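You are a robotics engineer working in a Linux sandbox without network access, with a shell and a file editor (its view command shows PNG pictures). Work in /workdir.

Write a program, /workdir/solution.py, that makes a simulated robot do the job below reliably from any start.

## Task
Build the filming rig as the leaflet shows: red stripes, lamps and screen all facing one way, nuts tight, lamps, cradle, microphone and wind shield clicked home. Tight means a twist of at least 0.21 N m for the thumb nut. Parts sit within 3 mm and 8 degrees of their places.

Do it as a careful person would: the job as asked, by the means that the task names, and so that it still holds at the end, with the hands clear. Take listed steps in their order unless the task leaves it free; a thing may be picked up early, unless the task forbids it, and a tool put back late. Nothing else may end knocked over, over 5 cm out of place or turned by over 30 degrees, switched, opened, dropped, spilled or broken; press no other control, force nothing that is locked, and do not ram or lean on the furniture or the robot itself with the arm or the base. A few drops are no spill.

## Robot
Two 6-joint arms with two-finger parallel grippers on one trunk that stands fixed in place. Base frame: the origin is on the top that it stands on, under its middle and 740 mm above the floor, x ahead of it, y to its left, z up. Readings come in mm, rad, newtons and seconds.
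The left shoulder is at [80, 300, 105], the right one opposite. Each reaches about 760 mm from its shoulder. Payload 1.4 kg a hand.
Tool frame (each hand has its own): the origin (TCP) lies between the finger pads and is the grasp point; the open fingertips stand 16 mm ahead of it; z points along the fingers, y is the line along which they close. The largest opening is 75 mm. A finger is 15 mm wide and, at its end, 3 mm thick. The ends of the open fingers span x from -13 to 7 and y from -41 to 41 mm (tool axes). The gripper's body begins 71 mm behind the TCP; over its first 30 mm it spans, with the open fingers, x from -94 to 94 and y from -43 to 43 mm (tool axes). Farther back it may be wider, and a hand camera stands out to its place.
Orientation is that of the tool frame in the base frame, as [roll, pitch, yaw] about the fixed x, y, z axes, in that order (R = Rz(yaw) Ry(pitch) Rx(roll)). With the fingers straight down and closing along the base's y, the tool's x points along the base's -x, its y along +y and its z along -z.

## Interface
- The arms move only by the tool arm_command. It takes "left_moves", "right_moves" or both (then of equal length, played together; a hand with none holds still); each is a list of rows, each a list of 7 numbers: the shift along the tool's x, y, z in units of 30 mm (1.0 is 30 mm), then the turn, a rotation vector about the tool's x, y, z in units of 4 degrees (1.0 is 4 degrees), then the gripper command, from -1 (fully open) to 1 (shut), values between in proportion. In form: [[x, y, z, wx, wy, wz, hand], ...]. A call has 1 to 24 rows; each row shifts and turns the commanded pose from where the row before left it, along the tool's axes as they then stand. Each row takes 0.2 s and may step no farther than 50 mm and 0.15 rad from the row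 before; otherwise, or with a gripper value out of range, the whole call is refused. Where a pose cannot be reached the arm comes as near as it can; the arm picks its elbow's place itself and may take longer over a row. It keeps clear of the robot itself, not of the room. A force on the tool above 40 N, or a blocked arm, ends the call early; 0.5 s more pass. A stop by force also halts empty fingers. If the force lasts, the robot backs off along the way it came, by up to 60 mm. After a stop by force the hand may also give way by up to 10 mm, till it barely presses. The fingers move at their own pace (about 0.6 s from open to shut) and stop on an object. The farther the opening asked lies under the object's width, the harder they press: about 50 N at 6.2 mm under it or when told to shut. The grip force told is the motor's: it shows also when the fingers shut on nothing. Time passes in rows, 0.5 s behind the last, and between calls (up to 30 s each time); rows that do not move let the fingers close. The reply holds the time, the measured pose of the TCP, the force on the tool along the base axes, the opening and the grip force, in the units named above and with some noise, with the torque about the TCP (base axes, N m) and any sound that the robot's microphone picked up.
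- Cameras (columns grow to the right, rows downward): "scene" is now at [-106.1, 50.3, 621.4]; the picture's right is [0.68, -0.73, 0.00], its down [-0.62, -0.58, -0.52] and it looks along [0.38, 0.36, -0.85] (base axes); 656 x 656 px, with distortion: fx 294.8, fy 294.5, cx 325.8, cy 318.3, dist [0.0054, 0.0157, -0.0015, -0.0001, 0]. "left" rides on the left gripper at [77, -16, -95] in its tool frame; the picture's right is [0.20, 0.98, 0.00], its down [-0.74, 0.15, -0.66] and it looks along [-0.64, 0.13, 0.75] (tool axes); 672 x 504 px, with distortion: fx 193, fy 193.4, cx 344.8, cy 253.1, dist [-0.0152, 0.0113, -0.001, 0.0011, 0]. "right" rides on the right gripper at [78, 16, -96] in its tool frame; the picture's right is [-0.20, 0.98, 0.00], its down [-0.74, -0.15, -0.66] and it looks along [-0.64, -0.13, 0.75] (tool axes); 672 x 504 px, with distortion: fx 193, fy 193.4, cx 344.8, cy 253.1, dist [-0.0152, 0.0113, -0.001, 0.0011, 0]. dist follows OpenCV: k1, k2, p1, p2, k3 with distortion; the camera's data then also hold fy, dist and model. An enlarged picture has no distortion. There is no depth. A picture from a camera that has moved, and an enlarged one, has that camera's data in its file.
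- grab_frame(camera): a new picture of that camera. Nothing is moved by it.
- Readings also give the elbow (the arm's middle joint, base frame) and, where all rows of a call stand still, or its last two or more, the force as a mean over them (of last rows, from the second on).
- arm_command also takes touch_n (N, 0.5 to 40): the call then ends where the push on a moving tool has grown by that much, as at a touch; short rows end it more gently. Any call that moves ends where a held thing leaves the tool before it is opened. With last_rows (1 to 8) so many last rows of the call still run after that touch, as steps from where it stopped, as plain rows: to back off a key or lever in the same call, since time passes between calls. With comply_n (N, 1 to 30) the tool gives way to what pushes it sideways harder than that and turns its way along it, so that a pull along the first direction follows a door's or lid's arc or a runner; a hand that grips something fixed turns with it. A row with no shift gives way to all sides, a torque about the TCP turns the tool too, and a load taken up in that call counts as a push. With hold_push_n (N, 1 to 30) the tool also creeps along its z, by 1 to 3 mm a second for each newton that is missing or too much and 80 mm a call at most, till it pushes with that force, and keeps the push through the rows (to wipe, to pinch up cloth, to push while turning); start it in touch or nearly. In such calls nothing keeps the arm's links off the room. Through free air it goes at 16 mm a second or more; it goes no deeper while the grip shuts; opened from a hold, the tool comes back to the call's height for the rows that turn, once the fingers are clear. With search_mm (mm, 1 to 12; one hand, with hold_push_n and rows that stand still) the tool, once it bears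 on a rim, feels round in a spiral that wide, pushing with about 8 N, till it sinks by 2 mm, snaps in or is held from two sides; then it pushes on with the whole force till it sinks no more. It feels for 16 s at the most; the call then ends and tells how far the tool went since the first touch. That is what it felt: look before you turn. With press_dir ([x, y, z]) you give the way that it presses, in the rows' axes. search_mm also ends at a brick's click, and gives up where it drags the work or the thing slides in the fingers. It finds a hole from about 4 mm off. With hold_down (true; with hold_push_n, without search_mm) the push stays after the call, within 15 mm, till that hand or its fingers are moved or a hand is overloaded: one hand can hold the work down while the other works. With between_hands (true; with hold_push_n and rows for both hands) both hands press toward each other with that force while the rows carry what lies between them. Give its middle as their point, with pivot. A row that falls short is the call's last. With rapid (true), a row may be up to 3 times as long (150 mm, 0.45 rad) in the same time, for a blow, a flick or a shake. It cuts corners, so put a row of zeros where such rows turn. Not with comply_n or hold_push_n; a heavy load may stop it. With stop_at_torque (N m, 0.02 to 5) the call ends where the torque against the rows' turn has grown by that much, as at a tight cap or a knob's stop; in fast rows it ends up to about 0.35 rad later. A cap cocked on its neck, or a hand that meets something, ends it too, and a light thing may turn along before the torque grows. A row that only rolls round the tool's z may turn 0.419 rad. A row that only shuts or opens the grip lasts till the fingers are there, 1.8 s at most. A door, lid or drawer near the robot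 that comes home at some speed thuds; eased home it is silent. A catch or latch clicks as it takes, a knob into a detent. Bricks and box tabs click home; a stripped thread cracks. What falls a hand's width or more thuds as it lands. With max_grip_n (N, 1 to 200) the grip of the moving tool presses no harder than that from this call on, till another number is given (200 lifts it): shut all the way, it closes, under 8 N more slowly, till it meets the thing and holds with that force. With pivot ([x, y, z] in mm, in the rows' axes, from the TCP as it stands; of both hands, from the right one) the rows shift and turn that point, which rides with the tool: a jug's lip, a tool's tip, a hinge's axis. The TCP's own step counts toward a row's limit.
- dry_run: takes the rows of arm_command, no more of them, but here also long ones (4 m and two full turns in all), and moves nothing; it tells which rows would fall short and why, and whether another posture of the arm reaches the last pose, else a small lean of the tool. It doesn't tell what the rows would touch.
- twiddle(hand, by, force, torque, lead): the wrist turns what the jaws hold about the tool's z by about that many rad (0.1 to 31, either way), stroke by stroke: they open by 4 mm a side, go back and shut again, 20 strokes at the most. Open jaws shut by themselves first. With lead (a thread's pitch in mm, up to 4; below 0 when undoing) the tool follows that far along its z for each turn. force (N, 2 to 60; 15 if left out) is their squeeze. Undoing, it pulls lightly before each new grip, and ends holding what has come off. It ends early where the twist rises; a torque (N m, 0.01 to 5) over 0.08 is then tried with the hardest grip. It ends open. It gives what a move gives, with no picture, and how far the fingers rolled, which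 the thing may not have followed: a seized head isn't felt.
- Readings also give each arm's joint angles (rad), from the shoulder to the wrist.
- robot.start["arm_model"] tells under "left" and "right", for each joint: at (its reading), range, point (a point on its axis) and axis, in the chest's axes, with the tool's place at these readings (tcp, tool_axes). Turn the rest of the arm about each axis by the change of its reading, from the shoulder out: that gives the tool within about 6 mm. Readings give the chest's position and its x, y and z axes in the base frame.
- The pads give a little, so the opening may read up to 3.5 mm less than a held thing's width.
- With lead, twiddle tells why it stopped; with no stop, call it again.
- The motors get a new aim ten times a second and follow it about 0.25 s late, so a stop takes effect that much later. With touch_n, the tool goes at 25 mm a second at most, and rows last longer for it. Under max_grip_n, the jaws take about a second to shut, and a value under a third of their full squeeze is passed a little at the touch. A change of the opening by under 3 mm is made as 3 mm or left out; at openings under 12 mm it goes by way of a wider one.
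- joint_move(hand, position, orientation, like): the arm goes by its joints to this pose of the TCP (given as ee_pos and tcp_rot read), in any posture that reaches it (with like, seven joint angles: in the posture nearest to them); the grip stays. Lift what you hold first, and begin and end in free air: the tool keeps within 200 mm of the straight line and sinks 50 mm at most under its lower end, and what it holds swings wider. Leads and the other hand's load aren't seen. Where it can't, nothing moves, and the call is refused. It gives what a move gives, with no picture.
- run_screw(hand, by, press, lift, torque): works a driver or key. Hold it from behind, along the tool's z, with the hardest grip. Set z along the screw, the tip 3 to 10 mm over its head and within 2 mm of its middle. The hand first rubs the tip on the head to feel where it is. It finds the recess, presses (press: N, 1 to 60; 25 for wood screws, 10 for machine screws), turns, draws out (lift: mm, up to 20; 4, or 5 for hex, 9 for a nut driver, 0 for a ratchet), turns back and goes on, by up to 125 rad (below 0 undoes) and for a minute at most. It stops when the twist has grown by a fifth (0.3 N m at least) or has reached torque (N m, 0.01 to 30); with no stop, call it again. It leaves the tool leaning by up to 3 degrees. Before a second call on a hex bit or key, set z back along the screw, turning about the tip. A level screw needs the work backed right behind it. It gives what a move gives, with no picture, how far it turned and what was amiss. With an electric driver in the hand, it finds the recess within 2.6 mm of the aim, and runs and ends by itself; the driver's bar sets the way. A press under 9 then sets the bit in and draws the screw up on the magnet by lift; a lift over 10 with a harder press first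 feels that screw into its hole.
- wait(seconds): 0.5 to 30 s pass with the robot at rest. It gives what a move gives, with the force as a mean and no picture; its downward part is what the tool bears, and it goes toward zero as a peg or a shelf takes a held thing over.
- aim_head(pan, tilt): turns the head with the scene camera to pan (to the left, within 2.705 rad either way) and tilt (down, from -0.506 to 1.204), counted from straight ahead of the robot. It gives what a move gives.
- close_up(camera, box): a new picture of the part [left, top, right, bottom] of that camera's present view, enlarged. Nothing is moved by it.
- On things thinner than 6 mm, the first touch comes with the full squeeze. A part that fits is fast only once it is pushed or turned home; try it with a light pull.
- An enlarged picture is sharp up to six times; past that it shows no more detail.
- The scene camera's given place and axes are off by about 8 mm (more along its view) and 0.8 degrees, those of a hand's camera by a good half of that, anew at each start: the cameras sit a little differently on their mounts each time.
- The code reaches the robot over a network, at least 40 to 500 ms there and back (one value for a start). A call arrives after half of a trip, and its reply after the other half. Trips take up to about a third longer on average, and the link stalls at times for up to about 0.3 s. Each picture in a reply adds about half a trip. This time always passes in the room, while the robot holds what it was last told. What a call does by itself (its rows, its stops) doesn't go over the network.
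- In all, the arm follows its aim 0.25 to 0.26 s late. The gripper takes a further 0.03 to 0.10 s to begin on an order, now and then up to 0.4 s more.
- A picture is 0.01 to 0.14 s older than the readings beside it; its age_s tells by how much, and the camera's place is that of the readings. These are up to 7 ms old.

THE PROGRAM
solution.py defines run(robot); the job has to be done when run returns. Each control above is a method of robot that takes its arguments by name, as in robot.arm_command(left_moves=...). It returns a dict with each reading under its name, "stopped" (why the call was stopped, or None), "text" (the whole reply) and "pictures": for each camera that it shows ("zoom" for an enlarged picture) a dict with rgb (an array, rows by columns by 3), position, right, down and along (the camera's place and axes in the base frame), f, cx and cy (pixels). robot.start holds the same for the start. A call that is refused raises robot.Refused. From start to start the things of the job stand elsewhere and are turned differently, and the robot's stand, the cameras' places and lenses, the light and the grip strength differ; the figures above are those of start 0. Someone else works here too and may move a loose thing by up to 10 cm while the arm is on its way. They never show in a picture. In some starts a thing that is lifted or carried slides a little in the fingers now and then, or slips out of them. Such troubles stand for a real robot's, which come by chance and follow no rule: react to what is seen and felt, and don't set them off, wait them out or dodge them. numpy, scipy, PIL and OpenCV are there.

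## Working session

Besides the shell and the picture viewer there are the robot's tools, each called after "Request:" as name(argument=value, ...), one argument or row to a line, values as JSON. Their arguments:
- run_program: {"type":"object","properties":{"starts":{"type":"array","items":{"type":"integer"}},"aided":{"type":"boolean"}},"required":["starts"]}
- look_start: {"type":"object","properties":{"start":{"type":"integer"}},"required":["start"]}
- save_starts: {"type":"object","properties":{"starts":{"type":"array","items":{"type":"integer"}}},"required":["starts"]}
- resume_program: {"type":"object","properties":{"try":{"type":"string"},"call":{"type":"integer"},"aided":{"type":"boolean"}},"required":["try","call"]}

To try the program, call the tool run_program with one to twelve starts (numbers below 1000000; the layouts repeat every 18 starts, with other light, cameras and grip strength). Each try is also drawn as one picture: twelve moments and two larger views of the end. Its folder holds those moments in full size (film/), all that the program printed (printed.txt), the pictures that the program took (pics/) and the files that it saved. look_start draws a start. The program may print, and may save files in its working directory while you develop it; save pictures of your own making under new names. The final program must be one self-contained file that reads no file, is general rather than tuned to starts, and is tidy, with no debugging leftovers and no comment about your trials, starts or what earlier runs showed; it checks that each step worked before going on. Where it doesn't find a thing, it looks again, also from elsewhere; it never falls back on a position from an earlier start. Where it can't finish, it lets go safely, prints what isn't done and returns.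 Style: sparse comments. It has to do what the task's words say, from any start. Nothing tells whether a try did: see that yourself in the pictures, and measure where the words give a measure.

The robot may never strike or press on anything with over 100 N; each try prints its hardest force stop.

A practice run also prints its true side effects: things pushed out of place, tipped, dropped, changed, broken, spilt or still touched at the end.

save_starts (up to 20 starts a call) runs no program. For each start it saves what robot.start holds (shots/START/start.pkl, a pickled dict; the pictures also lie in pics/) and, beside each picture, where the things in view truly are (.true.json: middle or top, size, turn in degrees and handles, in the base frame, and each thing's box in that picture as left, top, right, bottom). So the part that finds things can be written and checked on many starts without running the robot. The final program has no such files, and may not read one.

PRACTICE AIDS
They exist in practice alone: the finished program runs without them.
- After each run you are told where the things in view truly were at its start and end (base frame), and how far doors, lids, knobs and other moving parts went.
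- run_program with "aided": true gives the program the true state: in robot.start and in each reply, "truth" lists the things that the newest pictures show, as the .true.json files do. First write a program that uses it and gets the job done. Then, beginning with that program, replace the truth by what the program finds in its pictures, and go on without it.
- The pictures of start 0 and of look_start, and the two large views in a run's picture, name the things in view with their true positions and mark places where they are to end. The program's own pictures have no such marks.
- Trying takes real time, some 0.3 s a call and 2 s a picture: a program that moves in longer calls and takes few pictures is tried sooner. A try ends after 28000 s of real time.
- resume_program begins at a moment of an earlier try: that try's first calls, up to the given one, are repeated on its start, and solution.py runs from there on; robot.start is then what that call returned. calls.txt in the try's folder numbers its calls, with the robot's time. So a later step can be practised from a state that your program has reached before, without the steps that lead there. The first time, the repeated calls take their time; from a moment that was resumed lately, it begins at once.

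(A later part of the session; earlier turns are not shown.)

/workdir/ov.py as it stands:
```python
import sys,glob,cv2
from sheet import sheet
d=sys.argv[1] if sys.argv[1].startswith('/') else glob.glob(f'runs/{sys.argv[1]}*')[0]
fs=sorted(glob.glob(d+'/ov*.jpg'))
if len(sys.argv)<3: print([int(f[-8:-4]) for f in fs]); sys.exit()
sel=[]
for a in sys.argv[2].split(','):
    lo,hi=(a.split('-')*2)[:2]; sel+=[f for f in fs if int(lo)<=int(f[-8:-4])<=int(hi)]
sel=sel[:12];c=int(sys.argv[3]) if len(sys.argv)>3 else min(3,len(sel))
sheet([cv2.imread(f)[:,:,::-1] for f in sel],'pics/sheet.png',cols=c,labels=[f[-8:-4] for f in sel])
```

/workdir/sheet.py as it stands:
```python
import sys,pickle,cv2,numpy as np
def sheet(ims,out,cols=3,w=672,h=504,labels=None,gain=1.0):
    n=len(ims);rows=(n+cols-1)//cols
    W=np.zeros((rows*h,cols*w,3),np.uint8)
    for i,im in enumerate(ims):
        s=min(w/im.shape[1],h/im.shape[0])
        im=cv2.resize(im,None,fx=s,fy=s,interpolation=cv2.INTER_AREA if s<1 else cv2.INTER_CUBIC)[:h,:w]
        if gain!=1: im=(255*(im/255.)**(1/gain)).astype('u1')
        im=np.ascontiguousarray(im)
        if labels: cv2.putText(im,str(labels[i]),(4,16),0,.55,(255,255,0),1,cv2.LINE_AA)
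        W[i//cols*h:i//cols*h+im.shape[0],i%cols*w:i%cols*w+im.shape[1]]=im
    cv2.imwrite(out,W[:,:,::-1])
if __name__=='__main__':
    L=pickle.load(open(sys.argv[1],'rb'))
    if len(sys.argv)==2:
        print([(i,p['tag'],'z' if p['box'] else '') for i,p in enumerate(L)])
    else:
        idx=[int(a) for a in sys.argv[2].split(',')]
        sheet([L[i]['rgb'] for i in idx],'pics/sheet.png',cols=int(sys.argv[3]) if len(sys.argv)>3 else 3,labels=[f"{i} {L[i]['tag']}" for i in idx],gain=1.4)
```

Request:
run_program(
  starts=[0,2],
  aided=true,
)

```text
start 0: the program ran to its end; ended at 150 s after 98 calls; force stops 0; side effects: none; picture: runs/012_start0/film.png
truly, at the start (base frame, mm): rig base middle [240.0, 400.0, 61.0], turned 90.0 degrees; cross bar middle [395.0, 383.0, 7.0], turned 87.0 degrees; spacer tube middle [272.0, 727.0, 44.0], turned 98.0 degrees; battery pack middle [195.0, 55.0, 31.0], turned 82.0 degrees; warm filter middle [245.0, 48.0, 35.0], turned 82.0 degrees; spacer tube middle [263.0, 788.0, 44.0], turned 98.0 degrees; battery pack middle [209.0, 150.0, 31.0], turned 82.0 degrees; warm filter middle [258.0, 143.0, 35.0], turned 82.0 degrees; smartphone middle [158.0, 710.0, 40.0], turned 98.0 degrees; shutter remote middle [393.0, 79.0, 9.0], turned 61.0 degrees; thumb nut middle [447.0, 617.0, 8.0], turned 83.0 degrees; video lamp middle [132.0, 64.0, 44.0], turned 82.0 degrees; thumb nut middle [398.0, 697.0, 8.0], turned 105.0 degrees; video lamp middle [146.0, 159.0, 44.0], turned 82.0 degrees; phone cradle middle [213.0, 718.0, 45.0], turned 98.0 degrees; stick microphone middle [281.0, 665.0, 49.0], turned 98.0 degrees
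truly, at the end (base frame, mm): rig base middle [240.0, 400.0, 61.0], turned 90.0 degrees; cross bar middle [395.0, 383.0, 7.0], turned 87.0 degrees; spacer tube middle [272.0, 727.0, 44.0], turned 98.0 degrees; battery pack middle [195.0, 55.0, 31.0], turned 82.0 degrees; warm filter middle [245.0, 48.0, 35.0], turned 82.0 degrees; spacer tube middle [263.0, 788.0, 44.0], turned 98.0 degrees; battery pack middle [209.0, 150.0, 31.0], turned 82.0 degrees; warm filter middle [258.0, 143.0, 35.0], turned 82.0 degrees; smartphone middle [158.0, 710.0, 40.0], turned 98.0 degrees; shutter remote middle [270.0, 444.0, 21.0], turned 90.0 degrees; thumb nut middle [447.0, 617.0, 8.0], turned 83.0 degrees; video lamp middle [132.0, 64.0, 44.0], turned 82.0 degrees; thumb nut middle [398.0, 697.0, 8.0], turned 105.0 degrees; video lamp middle [146.0, 159.0, 44.0], turned 82.0 degrees; phone cradle middle [213.0, 718.0, 45.0], turned 98.0 degrees; stick microphone middle [270.0, 350.0, 55.0], turned 74.0 degrees
real 240.59150314331055 {'arm_command': array([ 72.  , 165.62]), 'grab_frame': array([16.  , 26.53]), 'close_up': array([10.  , 15.54])}

start 2: the program ran to its end; ended at 159 s after 97 calls; force stops 0; side effects: none; picture: runs/012_start2/film.png
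truly, at the start (base frame, mm): rig base middle [240.0, 300.0, 61.0], turned 90.0 degrees; cross bar middle [406.0, 304.0, 7.0], turned 95.0 degrees; spacer tube middle [263.0, 601.0, 44.0], turned 98.0 degrees; battery pack middle [195.0, -82.0, 31.0], turned 93.0 degrees; warm filter middle [245.0, -79.0, 35.0], turned 93.0 degrees; spacer tube middle [255.0, 662.0, 44.0], turned 98.0 degrees; battery pack middle [190.0, 14.0, 31.0], turned 93.0 degrees; warm filter middle [240.0, 17.0, 35.0], turned 93.0 degrees; smartphone middle [149.0, 585.0, 40.0], turned 98.0 degrees; shutter remote middle [408.0, 3.0, 9.0], turned 126.0 degrees; thumb nut middle [412.0, 511.0, 8.0], turned 68.0 degrees; video lamp middle [132.0, -85.0, 44.0], turned 93.0 degrees; thumb nut middle [393.0, 589.0, 8.0], turned 110.0 degrees; video lamp middle [126.0, 11.0, 44.0], turned 93.0 degrees; phone cradle middle [204.0, 593.0, 45.0], turned 98.0 degrees; stick microphone middle [272.0, 539.0, 49.0], turned 98.0 degrees
truly, at the end (base frame, mm): rig base middle [240.0, 300.0, 61.0], turned 90.0 degrees; cross bar middle [406.0, 304.0, 7.0], turned 95.0 degrees; battery pack middle [195.0, -82.0, 31.0], turned 93.0 degrees; warm filter middle [245.0, -79.0, 35.0], turned 93.0 degrees; battery pack middle [190.0, 14.0, 31.0], turned 93.0 degrees; warm filter middle [240.0, 17.0, 35.0], turned 93.0 degrees; smartphone middle [149.0, 585.0, 40.0], turned 98.0 degrees; shutter remote middle [408.0, 3.0, 9.0], turned 126.0 degrees; thumb nut middle [412.0, 511.0, 8.0], turned 68.0 degrees; video lamp middle [132.0, -85.0, 44.0], turned 93.0 degrees; thumb nut middle [393.0, 589.0, 8.0], turned 110.0 degrees; video lamp middle [126.0, 11.0, 44.0], turned 93.0 degrees; phone cradle middle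 [204.0, 593.0, 45.0], turned 98.0 degrees; stick microphone middle [270.0, 250.0, 55.0], turned 60.0 degrees; wind shield middle [393.0, 80.0, 20.0], turned 120.0 degrees; lamp holder middle [183.0, -34.0, 10.0], turned 93.0 degrees
real 240.57472038269043 {'arm_command': array([ 71.  , 152.92]), 'grab_frame': array([16.  , 25.02]), 'close_up': array([10.  , 13.75])}
```

```bash
cd /workdir && cut -c1-210 runs/012_start0/dev.txt
```

```text
   [0] fit left finger+1 0.92 moved [  4.2   4.2 -11.3] 0.3deg 0.1s
   [0] fit left finger+1 0.65 moved [-4.   1.8  3.5] 0.2deg 0.1s
   [2] find base True [254. 397.   0.] -1 1.0s
   [2] find bar True [415. 374.   0.] -6 0.9s
   [2] find shield True [368. 171.   0.] 0 0.1s
   [2] find nut True [435. 684.   0.] 0 0.1s
   [2] find nut True [480. 602.   0.] 0 0.1s
   [4] fit base+0 0.78 moved [15.4 -2.7  1.3] 0.8deg 0.2s
   [4] fit bar+0 0.75 moved [-0.4 -1.1  0. ] 0.2deg 0.1s
   [4] fit shield+0 0.85 moved [-0.4  2.4  0.9] 0.4deg 0.0s
   [4] fit nut+0 0.68 moved [ 0.5 -1.5 -1.5] 0.2deg 0.1s
   [4] find tray True [208.  97.   0.] -9 0.5s
   [4] find remote True [409.  69.  -0.] -29 0.1s
   [7] fit tray+6 0.76 moved [-2.6 -1.  -0.1] 0.3deg 0.4s
   [7] fit remote+0 0.84 moved [ 0.7  0.1 -0. ] 0.6deg 0.1s
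   [7] fit shield+0 0.49 moved [ 1.2 -2.   0.6] 0.2deg 0.1s
   [9] fit base+0 0.84 moved [-0.4 -1.3 -1.1] 0.3deg 0.2s
   [9] fit tray+6 0.79 moved [-0.7  0.3 -0.9] 0.2deg 0.3s
   [9] fit bar+0 0.87 moved [-0.1  0.9  0.4] 0.1deg 0.1s
   [9] fit remote+0 0.78 moved [ 0.4  0.2 -0.1] 0.1deg 0.1s
   [9] fit shield+0 0.88 moved [-0.4 -2.1  0. ] 0.1deg 0.0s
   [11] fit base+0 0.77 moved [ 3.5 -0.7 -0.2] 0.3deg 0.3s
   [11] fit tray+6 0.90 moved [-0.4  0.1 -0.2] 0.0deg 0.0s
   [11] fit bar+0 0.79 moved [-0.1 -0.2 -0.2] 0.1deg 0.2s
   [11] fit remote+0 0.74 moved [ 0.5  0.2 -0.5] 0.2deg 0.1s
   [11] fit shield+0 0.68 moved [ 0.3 -2.4  1.3] 0.3deg 0.1s
   [11] fit nut+0 0.78 moved [-0.3  4.3  3.4] 0.4deg 0.1s
   [11] fit nut+0 0.86 moved [-0.8 -0.3 -0.7] 0.2deg 0.0s
   [14] fit base+0 0.99 moved [-0.4 -0.1 -0. ] 0.0deg 0.0s
   [14] fit nut+0 0.85 moved [0.1 4.7 2.1] 0.6deg 0.1s
   [14] find tray True [239. 710.   0.] 8 0.4s
errors [ 0.   -0.13 -0.83 -3.62 -2.86  1.28] [ 0.    0.    0.01  0.5  -0.59  0.  ] [-0.   -0.   -2.98  0.32 -0.35 -0.  ] [  83.2   -19.95 -105.21]
errors [ 0. -0.  0. -0.  0.  0.] [-0.  0.  0. -0. -0.  0.] [ 0. -0.  0. -0. -0.  0.] [ 75.32  15.27 -92.95]
   base (array([0., 0., 0.]), 0.0)
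   tray (array([ -48.2, -295.7,   -0. ]), -8.4)
   tray (array([-22.7, 316.3,   0. ]), 8.2)
   bar (array([155.3, -17.2,   0. ]), -2.8)
   remote (array([ 152.7, -321.2,    0. ]), -29.3)
   shield (array([ 121.6, -226.9,    0. ]), 0.7)
   nut (array([157.5, 295.2,   0. ]), 0.5)
   nut (array([206.3, 215.1,   0. ]), 0.5)
== [14] t=48 survey
   [17] fit base+0 0.79 moved [2.1 0.7 1.7] 0.6deg 0.2s
   [17] fit tray+6 0.75 moved [ 0.2 -0.1  0.6] 0.2deg 0.3s
   [17] fit tray+5 0.87 moved [ 0.3  0.3 -0.2] 0.1deg 0.1s
   [17] fit remote+0 0.81 moved [0.2 0.2 0.2] 0.2deg 0.1s
   [17] fit shield+0 0.78 moved [-2.   5.1  1.2] 0.2deg 0.1s
   [18] fit remote+0 0.75 moved [ 0.  -0.9 -1.1] 0.0deg 0.1s
   [18] fit shield+0 0.64 moved [0.5 1.1 0.2] 0.3deg 0.0s
   [21] fit remote+0 0.70 moved [0.4 0.6 0.2] 0.2deg 0.1s
gap 29.0 49.7 [-0.88  0.92  0.4   0.    0.   -0.  ]
  [26] lifted read [395.1  88.3  36.8] lead [-3.2 -1.4  3.7] [-0.   0.3 -0.3] F [ 0.4  1.  -1.4] T [-0.02, -0.03, 0.01] gap 29.0
   [27] fit base+0 0.78 moved [0.9 0.5 0.4] 0.3deg 0.2s
   [27] fit tray+6 0.77 moved [0.2 0.3 0.4] 0.2deg 0.3s
   [27] fit tray+5 0.89 moved [-0.1 -0.1 -0.2] 0.0deg 0.1s
   [27] fit shield+0 0.67 moved [-0.4  0.4  0. ] 0.3deg 0.1s
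   [27] fit remote+0 0.85 moved [-0.2 -0.2 -0.5] 0.0deg 0.1s
in hand [ 0.08  0.29 -0.37  0.   -0.    0.  ]
== [27] t=68 picked
   [29] fit base+0 0.81 moved [ 0.1  2.2 -1.5] 0.4deg 0.2s
   [29] fit tray+5 0.47 moved [0.1 0.6 1.1] 0.2deg 0.1s
   [29] fit bar+0 0.88 moved [0.1 0.3 0.7] 0.2deg 0.1s
   [29] fit nut+0 0.86 moved [0.6 0.  0.1] 0.0deg 0.0s
   [29] fit remote+0 0.86 moved [-0.   0.1 -0.1] 0.1deg 0.0s
rel [-1.3  -2.35 20.89] [-0.8  0.5 -0.3]
  [32] settled read [268.3 434.8  40.1] lead [-0.2  2.8 -3.4] [ 0.5  0.4 -0. ] F [-0.4 -0.4 -1.3] T [0.01, -0.07, 0.01] gap 29.0
rel [-0.05  0.67 10.65] [ 0.1 -0.   0.2]
   [33] fit base+0 0.77 moved [-0.5  0.5  0.1] 0.2deg 0.1s
   [33] fit remote+0 0.78 moved [-0.1 -0.1  0.1] 2.4deg 0.1s
rel [ 0.05  1.38 10.32] [-2.4 -0.4  0.1]
  [36] settled read [267.3 433.8  37.5] lead [ 0.1  1.1 -3. ] [0.5 0.3 0.1] F [ 0.4 -0.2 -0.7] T [0.01, 0.02, 0.0] gap 29.0
rel [-0.76 -0.28  8.08] [-0.   0.  -0.1]
   [37] fit base+0 0.74 moved [ 0.7  0.1 -0.1] 0.1deg 0.1s
   [37] fit remote+0 0.79 moved [ 0.  0. -0.] 0.1deg 0.1s
rel [-1.68  0.86  7.65] [ 0.   0.1 -0.2]
  [40] settled read [269.3 434.1  37.4] lead [-1.7  1.  -3.7] [-0.   0.3 -0.1] F [1.3 0.5 0.8] T [0.01, -0.01, -0.01] gap 29.0
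rel [0.61 0.02 8.02] [0.2 0.  0.3]
   [41] fit base+0 0.76 moved [-0.1  0.4 -0.1] 0.1deg 0.1s
   [41] fit remote+0 0.79 moved [ 0.  0. -0.] 0.1deg 0.1s
rel [0.26 0.79 8.05] [0.2 0.1 0.2]
== [41] t=86 hover
  [45] h=5.5 read [269.3 434.8  36.7] lead [-2.   1.8 -4.9] [ 0.2  0.4 -0. ] F [0.6 0.8 0.5] T [-0.01, 0.01, -0.01] gap 29.0
rel [0.79 0.44 7.34] [ 0.1 -0.2  0.1] []
  [46] h=3.5 read [269.1 434.3  33.1] lead [-2.5  1.8 -5.1] [ 0.1  0.6 -0.1] F [0.9 0.4 1.2] T [-0.02, 0.08, 0.0] gap 29.0
rel [0.64 0.02 3.73] [ 0.1 -0.2  0.1] []
  [47] h=1.5 read [267.9 433.   30.7] lead [-2.   3.1 -4.8] [ 0.1  0.6 -0.1] F [-1.9 -1.4 -0.1] T [-0.04, -0.08, -0.05] gap 29.0
rel [-0.6  -1.27  1.2 ] [0.1 0.1 0. ] []
  [48] h=-0.5 read [268.4 434.3  30.5] lead [-1.9  3.  -6.3] [0.5 0.9 0.2] F [-1.3 -1.9  2.4] T [-0.06, -0.04, 0.07] gap 29.0
rel [-0.01  0.09  1.06] [-0.4 -0.3 -0.3] []
  [49] h=-2.5 read [268.8 433.7  30.3] lead [-2.3  3.4 -9.6] [0.7 1.  0.3] F [-0.3  0.2  5.5] T [-0.09, -0.06, 0.01] gap 29.0
rel [ 0.38 -0.51  0.85] [-0.2 -0.2 -0.2] []
  [50] h=-4.5 read [268.6 434.1  30.1] lead [ -2.5   3.4 -14.7] [1.  1.2 0.4] F [0.9 0.4 9.4] T [-0.16, -0.06, -0.02] gap 29.0
rel [ 0.17 -0.08  0.64] [-0.3 -0.2 -0.1] []
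  [51] h=-6.5 read [268.9 433.6  29.9] lead [ -3.    3.9 -21.6] [1.2 1.3 0.4] F [-1.   1.6 15.2] T [-0.24, -0.07, -0.04] gap 29.0
rel [ 0.45 -0.6   0.41] [-0.2 -0.1 -0. ] []
   [52] fit base+0 0.80 moved [-0.2 -0.1 -0.5] 0.3deg 0.2s
   [52] fit tray+5 0.25 moved [-0. -0.  0.] 0.0deg 0.1s
   [52] fit bar+0 0.87 moved [-0.1  0.2 -0.2] 0.1deg 0.1s
   [52] fit nut+0 0.90 moved [0.1 0.1 0.1] 0.0deg 0.0s
   [52] fit remote+0 0.78 moved [-0.   0.1 -0.1] 0.1deg 0.1s
rel [-0.15  0.47  0.95] [-0.2 -0.2  0.1]
   [55] fit base+1 0.77 moved [-0.5  0.  -0.3] 0.3deg 0.2s
   [55] fit tray+5 0.86 moved [0.1 0.7 1.1] 0.2deg 0.0s
   [55] fit bar+0 0.84 moved [0.1 0.5 0.7] 0.3deg 0.1s
   [55] fit nut+0 0.84 moved [-0.1 -0.  -0.1] 0.0deg 0.1s
   [55] fit nut+0 0.88 moved [-0.   0.2  0.1] 0.0deg 0.0s
rel [-0.13  0.31  0.88] [-0.3 -0.3  0.2]
== [55] t=100 placed
   [57] fit base+1 0.75 moved [ 2.  -0.2  0.4] 0.3deg 0.1s
   [57] fit tray+5 0.84 moved [0.5 1.6 0.1] 0.1deg 0.3s
   [57] fit bar+0 0.88 moved [ 0.7  0.4 -1.2] 0.3deg 0.0s
   [57] fit nut+0 0.89 moved [ 0.1 -0.1  0. ] 0.0deg 0.0s
   [57] fit nut+0 0.91 moved [0.2 0.3 0.1] 0.0deg 0.0s
   [58] fit tray+5 0.87 moved [0.  0.3 0.2] 0.1deg 0.1s
   [58] fit nut+0 0.82 moved [0.  0.2 0.1] 0.0deg 0.1s
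   [61] fit tray+5 0.87 moved [0.1 0.6 0.5] 0.2deg 0.1s
   [61] fit nut+0 0.91 moved [-0.  -0.1 -0. ] 0.0deg 0.0s
gap 20.6 50.2 [-0.67  0.9   1.28  0.    0.    0.  ]
  [66] lifted read [285.9 648.   77.8] lead [ 3.4 -0.4 -0.4] [-0.7 -1.1  0.1] F [-1.5 -1.  -0.6] T [0.03, 0.0, 0.02] gap 20.6
   [67] fit base+1 0.77 moved [ 0.8 -1.1  0.8] 0.2deg 0.1s
   [67] fit tray+4 0.84 moved [1.2 0.3 0. ] 0.3deg 0.3s
   [67] fit bar+0 0.86 moved [ 0.5  0.3 -0.7] 0.2deg 0.0s
   [67] fit nut+0 0.90 moved [ 0.1 -0.1  0. ] 0.0deg 0.0s
   [67] fit nut+0 0.92 moved [ 0.1  0.1 -0. ] 0.0deg 0.0s
   [67] fit microphone+0 0.77 moved [ 0.3 -0.   0.2] 0.9deg 0.1s
in hand [-0.19 -0.    1.49  0.   -0.02  0.  ]
== [67] t=115 picked
   [69] fit base+1 0.69 moved [ 0.7 -0.3 -0.9] 0.2deg 0.2s
   [69] fit tray+6 0.93 moved [ 0.   0.1 -0.4] 0.1deg 0.0s
   [69] fit tray+4 0.74 moved [-0.1  0.   1.6] 0.2deg 0.2s
   [69] fit bar+0 0.79 moved [ 0.  -0.1  0.1] 0.0deg 0.1s
   [69] fit shield+0 0.54 moved [ 1.7 -1.9  2.8] 0.6deg 0.1s
   [69] fit nut+0 0.74 moved [-0.9 -0.  -0.7] 0.1deg 0.1s
   [69] fit nut+0 0.66 moved [-0.1 -0.2 -0.1] 0.1deg 0.1s
   [69] fit microphone+0 0.80 moved [-0.1 -0.   0.1] 0.1deg 0.1s
rel [ 4.21  0.53 27.34] [ 0.1 -0.6  0.1]
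  [72] settled read [271.3 348.9  73.8] lead [-4.   0.7 -4. ] [ 0.1  0.5 -0.5] F [-1.2 -0.1 -1. ] T [-0.05, -0.07, 0.03] gap 20.6
rel [ 0.94  0.66 17.93] [ 0.2 -0.1 -0. ]
   [73] fit base+1 0.67 moved [-0.4  2.5 -0.4] 0.4deg 0.2s
   [73] fit bar+0 0.85 moved [0.1 0.2 0. ] 0.1deg 0.0s
   [73] fit nut+0 0.88 moved [-0.2  0.  -0.1] 0.0deg 0.0s
   [73] fit microphone+0 0.77 moved [-0.1  0.1  0.1] 0.1deg 0.1s
rel [ 0.96 -0.73 18.86] [ 0.1 -0.2 -0.1]
  [76] settled read [269.9 350.2  69. ] lead [-3.4  1.7 -3.3] [-0.1  0.9 -0.5] F [ 0.5 -0.1 -1.4] T [-0.02, -0.02, 0.02] gap 20.6
rel [-0.3   0.06 14.01] [ 0.  -0.   0.1]
   [77] fit base+1 0.64 moved [-0.2 -0.4 -0.1] 0.1deg 0.2s
   [77] fit bar+0 0.84 moved [0.1 0.1 0.2] 0.1deg 0.1s
   [77] fit nut+0 0.88 moved [-0.1  0.1  0. ] 0.0deg 0.0s
   [77] fit microphone+0 0.79 moved [-0.   0.1  0.1] 0.1deg 0.1s
rel [-0.42  0.69 13.97] [ 0.3  0.  -0. ]
  [80] settled read [270.6 349.7  69.1] lead [-4.2  0.8 -2.1] [-0.6  0.6 -0.1] F [-3.2 -0.6 -1.6] T [-0.04, 0.04, -0.06] gap 20.6
rel [ 0.44 -0.07 14.18] [ 0.1  0.1 -0.2]
   [81] fit base+1 0.64 moved [ 0.3 -0.1 -0. ] 0.1deg 0.2s
   [81] fit bar+0 0.84 moved [0.  0.1 0. ] 0.0deg 0.1s
   [81] fit nut+0 0.88 moved [-0.1  0.  -0.1] 0.0deg 0.0s
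   [81] fit microphone+0 0.80 moved [-0.   0.   0.1] 0.1deg 0.1s
rel [-0.24  0.81 14.16] [ 0.1  0.1 -0. ]
== [81] t=132 hover
  [85] h=12.0 read [271.7 350.   69.4] lead [-4.3  0.1 -4.8] [-0.4  0.6 -0.4] F [1.9 0.5 0.1] T [-0.03, 0.04, -0.03] gap 20.6
rel [ 1.63  0.41 14.67] [ 0.2 -0.3  0.1] []
  [86] h=10.0 read [270.5 349.7  64.5] lead [-4.6  0.1 -4.5] [-0.3  0.7 -0.5] F [-0.4 -1.1 -0.7] T [0.04, 0.01, -0.01] gap 20.6
rel [ 0.4  -0.01  9.74] [-0.2 -0.1  0.1] []
  [87] h=8.0 read [269.9 349.8  63.4] lead [-4.3 -0.1 -5. ] [-0.3  0.8 -0.5] F [ 1.8  0.2 -0.3] T [0.06, 0.02, 0.04] gap 20.6
rel [-0.21  0.21  8.62] [ 0.  -0.1  0.1] []
  [88] h=6.0 read [270.1 348.9  61.2] lead [-4.2  0.6 -5.4] [-0.3  1.  -0.5] F [-0.2  0.5 -0.1] T [0.0, 0.01, 0.01] gap 20.6
rel [ 0.07 -0.73  6.45] [ 0.  -0.2 -0.1] []
  [89] h=4.0 read [269.9 349.3  58.6] lead [-3.9  0.9 -5.2] [-0.3  0.9 -0.5] F [ 0.2 -0.7 -0.2] T [0.04, 0.0, -0.02] gap 20.6
rel [-0.36 -0.33  3.72] [-0.1  0.2  0.1] []
  [90] h=2.0 read [270.3 348.6  57.4] lead [-4.1  1.9 -5.8] [-0.1  0.6 -0.3] F [1.  0.5 1.2] T [-0.01, -0.02, 0.01] gap 20.6
rel [-0.02 -1.16  2.5 ] [-0.2  0.2 -0.2] []
  [91] h=0.0 read [270.2 348.7  57.1] lead [-4.2  2.7 -8.1] [-0.1  0.7 -0.2] F [1.7 0.1 5.2] T [-0.05, 0.02, -0.03] gap 20.6
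rel [ 0.15 -0.92  2.31] [ 0.  -0.1 -0.2] []
  [92] h=-2.0 read [269.9 349.9  56.7] lead [ -4.    2.4 -11.9] [-0.1  0.8 -0.2] F [ 0.2 -0.6  9.4] T [0.0, 0.04, -0.02] gap 20.6
rel [-0.11  0.39  1.92] [ 0.  -0.1  0.1] []
  [93] h=-4.0 read [270.1 349.8  56.4] lead [ -4.1   2.1 -17.5] [-0.1  1.  -0.3] F [ 1.2 -1.9 14. ] T [0.0, -0.01, 0.04] gap 20.6
rel [0.1  0.26 1.63] [-0.  -0.1  0. ] []
   [94] SOUND heard snap
  [94] h=-6.0 read [270.  348.9  55.7] lead [ -4.1   2.7 -24.4] [-0.1  1.2 -0.3] F [-0.1 -0.4 19.3] T [-0.03, -0.06, 0.02] gap 20.6
rel [ 0.06 -0.66  0.95] [ 0.  -0.2  0.1] ['heard: snap']
   [95] fit base+1 0.67 moved [-0.2 -0.3 -0.6] 0.1deg 0.3s
   [95] fit tray+6 0.96 moved [ 0.4 -0.   0.1] 0.1deg 0.1s
   [95] fit tray+4 0.79 moved [-0.1 -0.   0.8] 0.1deg 0.2s
   [95] fit bar+0 0.77 moved [ 0. -0.  0.] 0.0deg 0.1s
   [95] fit shield+0 0.49 moved [0.1 0.5 2.1] 1.0deg 0.1s
   [95] fit nut+0 0.70 moved [-0.5 -0.1 -0.8] 0.1deg 0.1s
   [95] fit nut+0 0.79 moved [-0.  -0.1 -0. ] 0.0deg 0.1s
   [95] fit microphone+0 0.80 moved [ 0. -0. -0.] 0.0deg 0.1s
rel [-0.45  0.79  0.18] [ 0.3 -0.2  0. ]
   [98] fit base+2 0.70 moved [-0.6  1.3 -0.5] 0.2deg 0.2s
   [98] fit tray+6 0.93 moved [ 0.6 -0.1  0.3] 0.1deg 0.0s
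   [98] fit tray+4 0.78 moved [-0.1 -0.   0.6] 0.1deg 0.2s
   [98] fit bar+0 0.81 moved [ 0.  -0.   0.2] 0.0deg 0.1s
   [98] fit shield+0 0.52 moved [-0.4 -0.6  1.9] 0.3deg 0.1s
   [98] fit nut+0 0.74 moved [-1.8  0.5 -0.4] 0.2deg 0.1s
rel [-0.01  0.51  0.42] [ 0.2 -0.2  0.1]
== [98] t=150 placed
real 240.59150314331055 {'arm_command': array([ 72.  , 165.62]), 'grab_frame': array([16.  , 26.53]), 'close_up': array([10.  , 15.54])}
```

View /workdir/runs/012_start0/film.png

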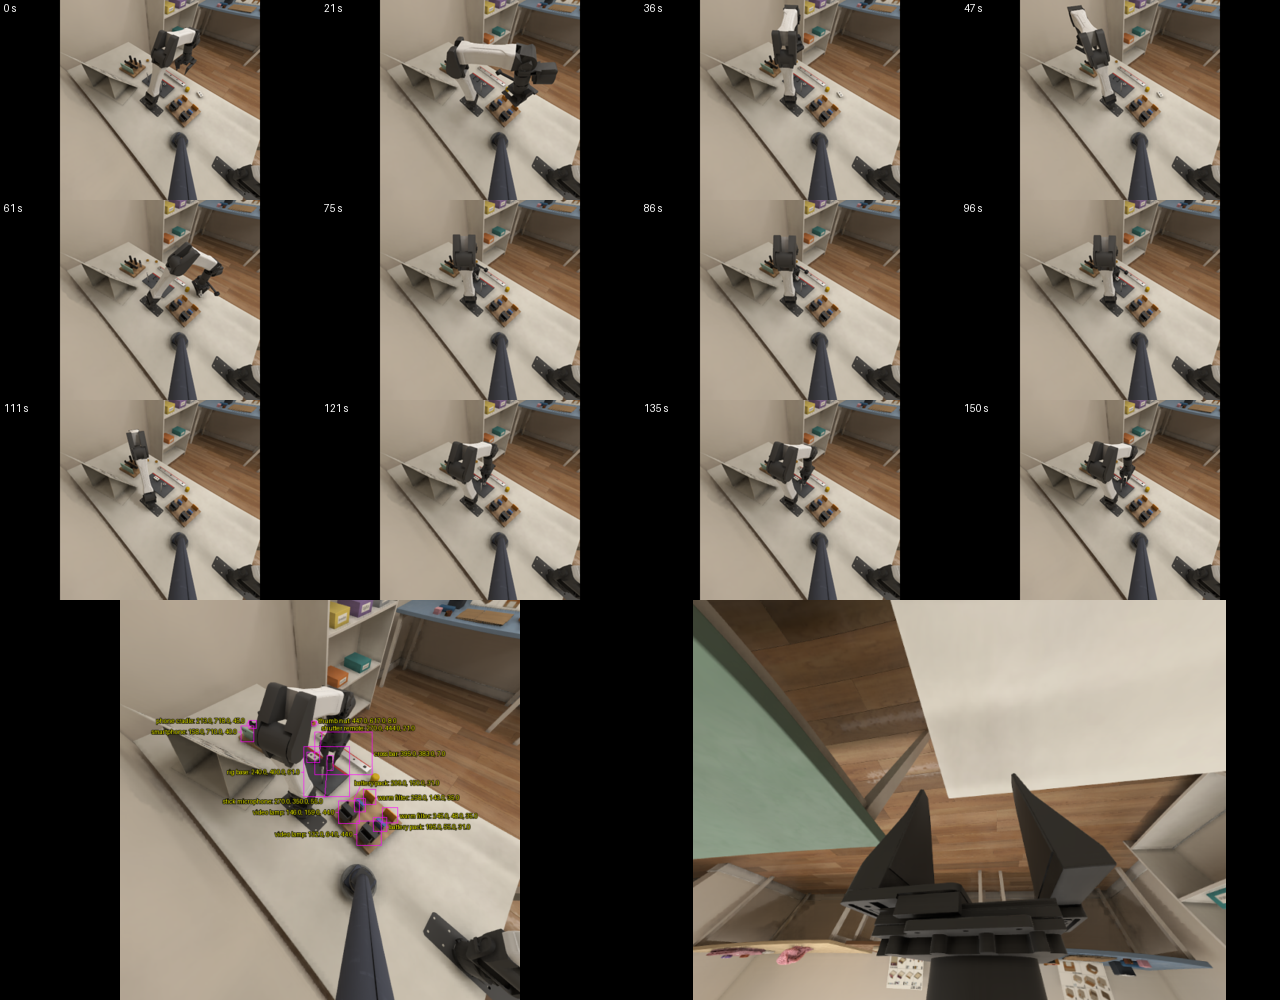

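```bash
cd /workdir && grep -v "fit \(nut\|bar\|tray\|shield\)" runs/012_start2/dev.txt | cut -c1-200 | sed -n 1,140p
```

```text
   [0] fit left finger+1 0.97 moved [ 1.2  0.9 -0.6] 0.4deg 0.1s
   [0] fit left finger+1 0.63 moved [-0.7  1.8 -0.1] 0.3deg 0.1s
   [2] find base True [229. 302.   0.] -1 0.8s
   [2] find bar True [397. 302.   0.] 3 0.6s
   [2] find remote True [270. 706.  -0.] 0 0.5s
   [2] find nut True [408. 509.   0.] 0 0.1s
   [2] find nut True [392. 588.   0.] 0 0.1s
   [4] fit base+0 0.74 moved [  2.4 -12.4  -2.8] 0.4deg 0.3s
   [4] fit remote+0 0.34 moved [ 0. -0. -0.] 0.0deg 0.1s
   [4] find shield True [373.  78.   0.] 0 0.1s
   [7] fit base+0 0.90 moved [-3.   1.2 -0.1] 0.6deg 0.1s
   [7] find tray True [159. -36.   0.] 3 0.5s
   [9] fit base+0 0.79 moved [-1.9  0.6  0.2] 0.3deg 0.2s
   [11] fit base+0 0.77 moved [1.7 0.1 0.1] 0.4deg 0.3s
   [11] fit remote+0 0.30 moved [ 0.  0. -0.] 0.0deg 0.1s
   [14] fit remote+0 0.17 moved [-0.  0. -0.] 0.0deg 0.1s
   [14] find tray True [187. 593.   0.] 7 1.2s
errors [ 0.   -0.17  1.33  4.62 -0.5   0.63] [ 0.    0.06  0.02  0.35 -0.12  0.  ] [-0.    0.   -0.9  -0.14 -0.74  0.  ] [ 78.64 -16.1  -96.97]
errors [ 0.  0. -0. -0. -0. -0.] [-0. -0. -0.  0. -0. -0.] [ 0. -0.  0.  0. -0.  0.] [ 76.14  14.9  -97.04]
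   base (array([0., 0., 0.]), -0.0)
   tray (array([ -57.4, -334.2,    0. ]), 2.9)
   tray (array([-30.6, 293.9,  -0. ]), 7.6)
   bar (array([166.1,   3.5,  -0. ]), 4.8)
   remote (array([ 30.2, 404.1,  -0. ]), 1.6)
   shield (array([ 153.7, -222.1,    0. ]), 0.2)
   nut (array([172.4, 210.7,  -0. ]), 0.3)
   nut (array([154.3, 289. ,  -0. ]), 0.3)
== [14] t=64 survey
   [16] fit remote+0 0.07 moved [-0. -0. -0.] 0.0deg 0.1s
   [17] fit remote+0 0.02 moved [-0.  0. -0.] 0.0deg 0.1s
   [21] fit remote+0 0.13 moved [-0.  0. -0.] 0.0deg 0.1s
gap 0.0 45.4 [ 1.72 -1.34  1.35 -0.   -0.   -0.  ]
  [26] lifted read [256.1 728.5  51.3] lead [4.7 3.4 6.3] [ 0.7 -0.5 -0.1] F [-1.4 -2.7 -0.8] T [0.05, -0.05, 0.0] gap 0.0
   [27] fit remote+0 0.25 moved [-0.  0. -0.] 0.0deg 0.1s
in hand [ 0.06 -1.42  1.48 -0.   -0.    0.  ]
== [27] t=80 picked
   [30] fit base+0 0.72 moved [-1.1  0.2 -0.1] 0.3deg 0.2s
   [30] fit remote+0 0.24 moved [-0. -0. -0.] 0.0deg 0.1s
rel [ 1.24 -0.17 19.74] [-0.2  0.1  0.1]
  [32] settled read [270.9 354.6  47. ] lead [ 1.7  1.1 -3.6] [-0.   0.1 -0.2] F [-1.3 -0.6  0.4] T [-0.03, 0.02, -0.01] gap 0.0
rel [ 0.05  0.17 11.45] [ 0.  -0.2  0.1]
   [33] fit base+0 0.65 moved [ 0.1  0.8 -0.2] 0.1deg 0.2s
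   [33] fit remote+0 0.19 moved [-0.  0. -0.] 0.0deg 0.1s
rel [ 1.7  -0.59 11.01] [-0.2 -0.3  0.1]
  [36] settled read [270.7 355.   41.5] lead [ 0.4  0.7 -2.2] [-0.2  0.1  0.3] F [1.6 1.4 0.4] T [0.01, -0.01, -0.05] gap 0.0
rel [-0.38 -0.04  6.23] [ 0.2  0.4 -0. ]
   [37] fit base+0 0.60 moved [-0.1 -0.1  0.2] 0.1deg 0.1s
   [37] fit remote+0 0.30 moved [-0.  0. -0.] 0.0deg 0.1s
rel [0.94 0.26 5.96] [-0.1  0.3  0.1]
  [40] settled read [271.  355.5  44. ] lead [ 0.6  0.3 -2.2] [-0.4 -0.   0.2] F [-0.9 -0.2 -0.8] T [0.0, -0.01, 0.0] gap 0.0
rel [0.02 0.53 8.55] [-0.   0.3 -0.3]
   [41] fit base+0 0.65 moved [-0.1  0.5 -0.2] 0.2deg 0.1s
   [41] fit remote+0 0.26 moved [-0.  0. -0.] 0.0deg 0.1s
rel [1.56 0.4  8.18] [-0.2  0.1 -0.3]
== [41] t=98 hover
  [45] h=5.5 read [271.4 355.   41.9] lead [ 0.3  0.6 -2.8] [-0.2  0.2  0.1] F [1.5 0.1 0.5] T [-0.01, 0.02, -0.01] gap 0.0
rel [ 0.71 -0.33  6.38] [ 0.  -0.3 -0. ] []
  [46] h=3.5 read [270.9 355.5  39.5] lead [ 0.2  0.4 -3.4] [-0.3  0.6  0.1] F [-0.6  1.3  1.7] T [0.0, 0.04, -0.03] gap 0.0
rel [0.26 0.16 3.92] [ 0.1 -0.4 -0. ] []
  [47] h=1.5 read [270.7 355.6  36.9] lead [ 0.2  0.2 -3.4] [-0.4  0.4  0.2] F [-0.4  0.7 -0.2] T [-0.04, 0.0, 0.02] gap 0.0
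rel [-0.13  0.32  1.58] [ 0.1  0.2 -0.1] []
  [48] h=-0.5 read [270.3 354.8  35.1] lead [ 0.7  0.8 -3.7] [-0.5  0.1  0.2] F [-0.2  0.8 -0.1] T [-0.02, 0.03, -0.02] gap 0.0
rel [-0.56 -0.43 -0.17] [ 0.1  0.3 -0.1] []
  [49] h=-2.5 read [269.8 355.9  34.9] lead [ 1.6  0.3 -5.7] [-0.5 -0.1  0. ] F [-1.1 -0.9  3.6] T [-0.01, -0.03, 0.03] gap 0.0
rel [-0.98  0.49 -0.39] [0.  0.2 0.2] []
  [50] h=-4.5 read [269.7 355.4  34.9] lead [ 2.7  0.3 -9.7] [-0.5  0.1  0.2] F [-1.7  0.3  6.9] T [-0.05, 0.11, -0.02] gap 0.0
rel [-0.93 -0.04 -0.56] [-0.1 -0.3 -0.2] []
  [51] h=-6.5 read [269.7 355.2  33.9] lead [  3.7   0.4 -14.8] [-0.4  0.3  0.3] F [-4.9  1.2 12.1] T [-0.07, 0.03, -0.02] gap 0.0
rel [-0.99 -0.23 -1.48] [-0.1 -0.1 -0.1] []
   [52] fit base+0 0.73 moved [-0.1 -0.3 -1.1] 0.1deg 0.2s
   [52] fit remote+0 0.51 moved [-0.2 -3.7 -5.2] 2.4deg 0.1s
rel [ 0.5  -3.26 -5.79] [2.3 0.  0.3]
   [55] fit base+1 0.64 moved [0.1 0.9 0.6] 0.2deg 0.2s
rel [ 0.41 -2.84 -6.4 ] [ 2.  -0.1  0.4]
== [55] t=112 placed
   [57] fit base+1 0.60 moved [-0.  -1.   2.6] 0.3deg 0.2s
gap 20.6 59.1 [ 0.27  0.7   1.47  0.   -0.    0.  ]
  [66] lifted read [265.7 556.9  85.6] lead [ 2.6 -2.  -1.2] [-0.4 -0.2 -0.2] F [ 0.1  0.8 -2.2] T [0.06, -0.01, 0.02] gap 20.6
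   [67] fit base+1 0.56 moved [ 0.6 -1.5 -0.2] 0.2deg 0.1s
   [67] fit microphone+0 0.78 moved [-0.1  0.   0. ] 0.3deg 0.1s
in hand [ 0.58  0.38  1.43 -0.    0.    0.  ]
== [67] t=128 picked
   [69] fit base+1 0.59 moved [ 0.5 -1.5  0.3] 0.1deg 0.2s
   [69] fit microphone+0 0.80 moved [ 0.1  0.1 -0. ] 0.2deg 0.1s
rel [-1.86  1.71 24.73] [ 0.8  0.1 -0.1]
  [72] settled read [270.7 242.6  75.9] lead [ 2.9 -0.7 -1. ] [-0.7 -0.   0.2] F [-2.   0.2 -2.6] T [-0.01, -0.03, 0.0] gap 20.6
rel [-0.73  0.27 17.31] [ 0.   0.1 -0. ]
   [73] fit base+1 0.57 moved [ 0.2  0.5 -0.6] 0.1deg 0.1s
   [73] fit microphone+0 0.77 moved [-0.  -0.   0.2] 0.2deg 0.1s
rel [ 0.49 -0.96 18.24] [-0.2 -0.2 -0.1]
  [76] settled read [270.3 244.   71.4] lead [ 1.7  0.  -2.7] [-0.3  0.2  0.4] F [-2.1  0.6 -1.2] T [-0.01, -0.04, 0.01] gap 20.6
rel [-1.25  0.7  14.17] [ 0.1  0.3 -0. ]
   [77] fit base+1 0.58 moved [ 0.7 -0.3 -1.1] 0.2deg 0.1s
   [77] fit microphone+0 0.79 moved [-0.   0.   0.1] 0.1deg 0.1s
rel [-1.    0.88 14.74] [0.1 0.4 0.1]
  [80] settled read [272.  243.1  71. ] lead [ 1.5  0.1 -2.3] [-0.4  0.   0.5] F [ 0.9  0.2 -0.5] T [-0.02, 0.02, 0.03] gap 20.6
rel [ 0.38  0.11 14.4 ] [-0.1 -0.1 -0.1]
   [81] fit base+1 0.57 moved [ 0.2 -0.4 -0.1] 0.1deg 0.1s
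   [81] fit microphone+0 0.80 moved [-0.  -0.   0.1] 0.0deg 0.1s
rel [ 0.06  0.53 14.25] [ 0.1 -0.   0. ]
== [81] t=143 hover
  [84] h=12.0 read [272.1 241.9  70.1] lead [ 1.2  0.2 -3.4] [-0.4  0.2  0.3] F [2.  0.4 0.5] T [-0.01, -0.04, 0.0] gap 20.6
rel [ 0.43 -0.6  13.42] [ 0.  -0.1  0.3] []
  [85] h=10.0 read [271.5 242.7  66.1] lead [ 1.4  0.1 -2.9] [-0.3  0.3 -0. ] F [ 0.8 -0.3 -0.4] T [0.01, -0.01, 0.0] gap 20.6
rel [-0.14 -0.03  9.38] [-0.1 -0.1  0.3] []
  [86] h=8.0 read [271.9 242.7  65.5] lead [ 1.2 -0.  -3.7] [-0.3  0.4  0. ] F [-0.7 -0.3 -0.1] T [0.01, -0.01, -0.02] gap 20.6
rel [0.3  0.07 8.77] [-0.  -0.1 -0.1] []
  [87] h=6.0 read [271.6 242.4  62.4] lead [ 1.3  0.2 -3.5] [-0.3  0.3  0.1] F [0.2 0.1 0.1] T [0.0, 0.03, -0.03] gap 20.6
rel [-0.13 -0.15  5.79] [ 0.1  0.1 -0. ] []
  [88] h=4.0 read [271.9 242.3  61.2] lead [ 1.   0.5 -4. ] [-0.3  0.3  0.2] F [0.  0.7 0.9] T [-0.01, 0.0, -0.03] gap 20.6
rel [ 0.25 -0.27  4.54] [ 0.   0.  -0.1] []
  [89] h=2.0 read [271.9 242.4  58.7] lead [ 0.8  0.7 -4. ] [-0.3  0.4  0.4] F [0.3 0.1 4.1] T [0.02, 0.07, 0.01] gap 20.6
rel [ 0.34 -0.22  1.98] [-0.  -0.1 -0.1] []
  [90] h=0.0 read [271.8 243.1  58.4] lead [ 0.6  0.2 -5.8] [-0.3  0.5  0.4] F [ 0.1 -1.1  4.6] T [0.01, 0.03, 0.01] gap 20.6
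rel [0.23 0.4  1.68] [-0.  -0.1 -0. ] []
  [91] h=-2.0 read [271.7 243.   58.1] lead [ 0.5 -0.1 -9.2] [-0.3  0.6  0.4] F [1.3 0.7 7.6] T [0.02, 0.08, 0.01] gap 20.6
rel [0.17 0.31 1.35] [-0.  -0.2  0. ] []
  [92] h=-4.0 read [271.6 242.8  57.6] lead [  0.4  -0.3 -14.2] [-0.2  0.7  0.2] F [-1.9  0.2  9.1] T [0.02, 0.04, 0.01] gap 20.6
rel [0.02 0.03 0.88] [-0.1 -0.1  0.2] []
   [93] SOUND heard snap
  [93] h=-6.0 read [271.6 242.2  56.2] lead [  0.4   0.2 -19.7] [-0.   0.9  0.2] F [ 0.9 -0.4 16.9] T [0.22, 0.26, -0.02] gap 20.6
rel [ 0.08 -0.52 -0.54] [-0.1 -0.1 -0. ] ['heard: snap']
   [94] fit base+1 0.56 moved [-0.3 -0.4 -0.6] 0.1deg 0.2s
   [94] fit microphone+0 0.88 moved [ 3. -0. -0.] 2.6deg 0.1s
rel [ 4.21  0.41 -1.4 ] [ 0.3 -3.1  0.1]
   [97] fit base+2 0.61 moved [ 0.1  0.3 -0.1] 0.3deg 0.2s
rel [ 3.29  0.27 -0.74] [-0.  -2.4  0. ]
== [97] t=159 placed
real 240.57472038269043 {'arm_command': array([ 71.  , 152.92]), 'grab_frame': array([16.  , 25.02]), 'close_up': array([10.  , 13.75])}
```

```bash
cd /workdir && python3 ov.py 012_start2 2,69,81,94,97 3
```

```text
(no output)
```

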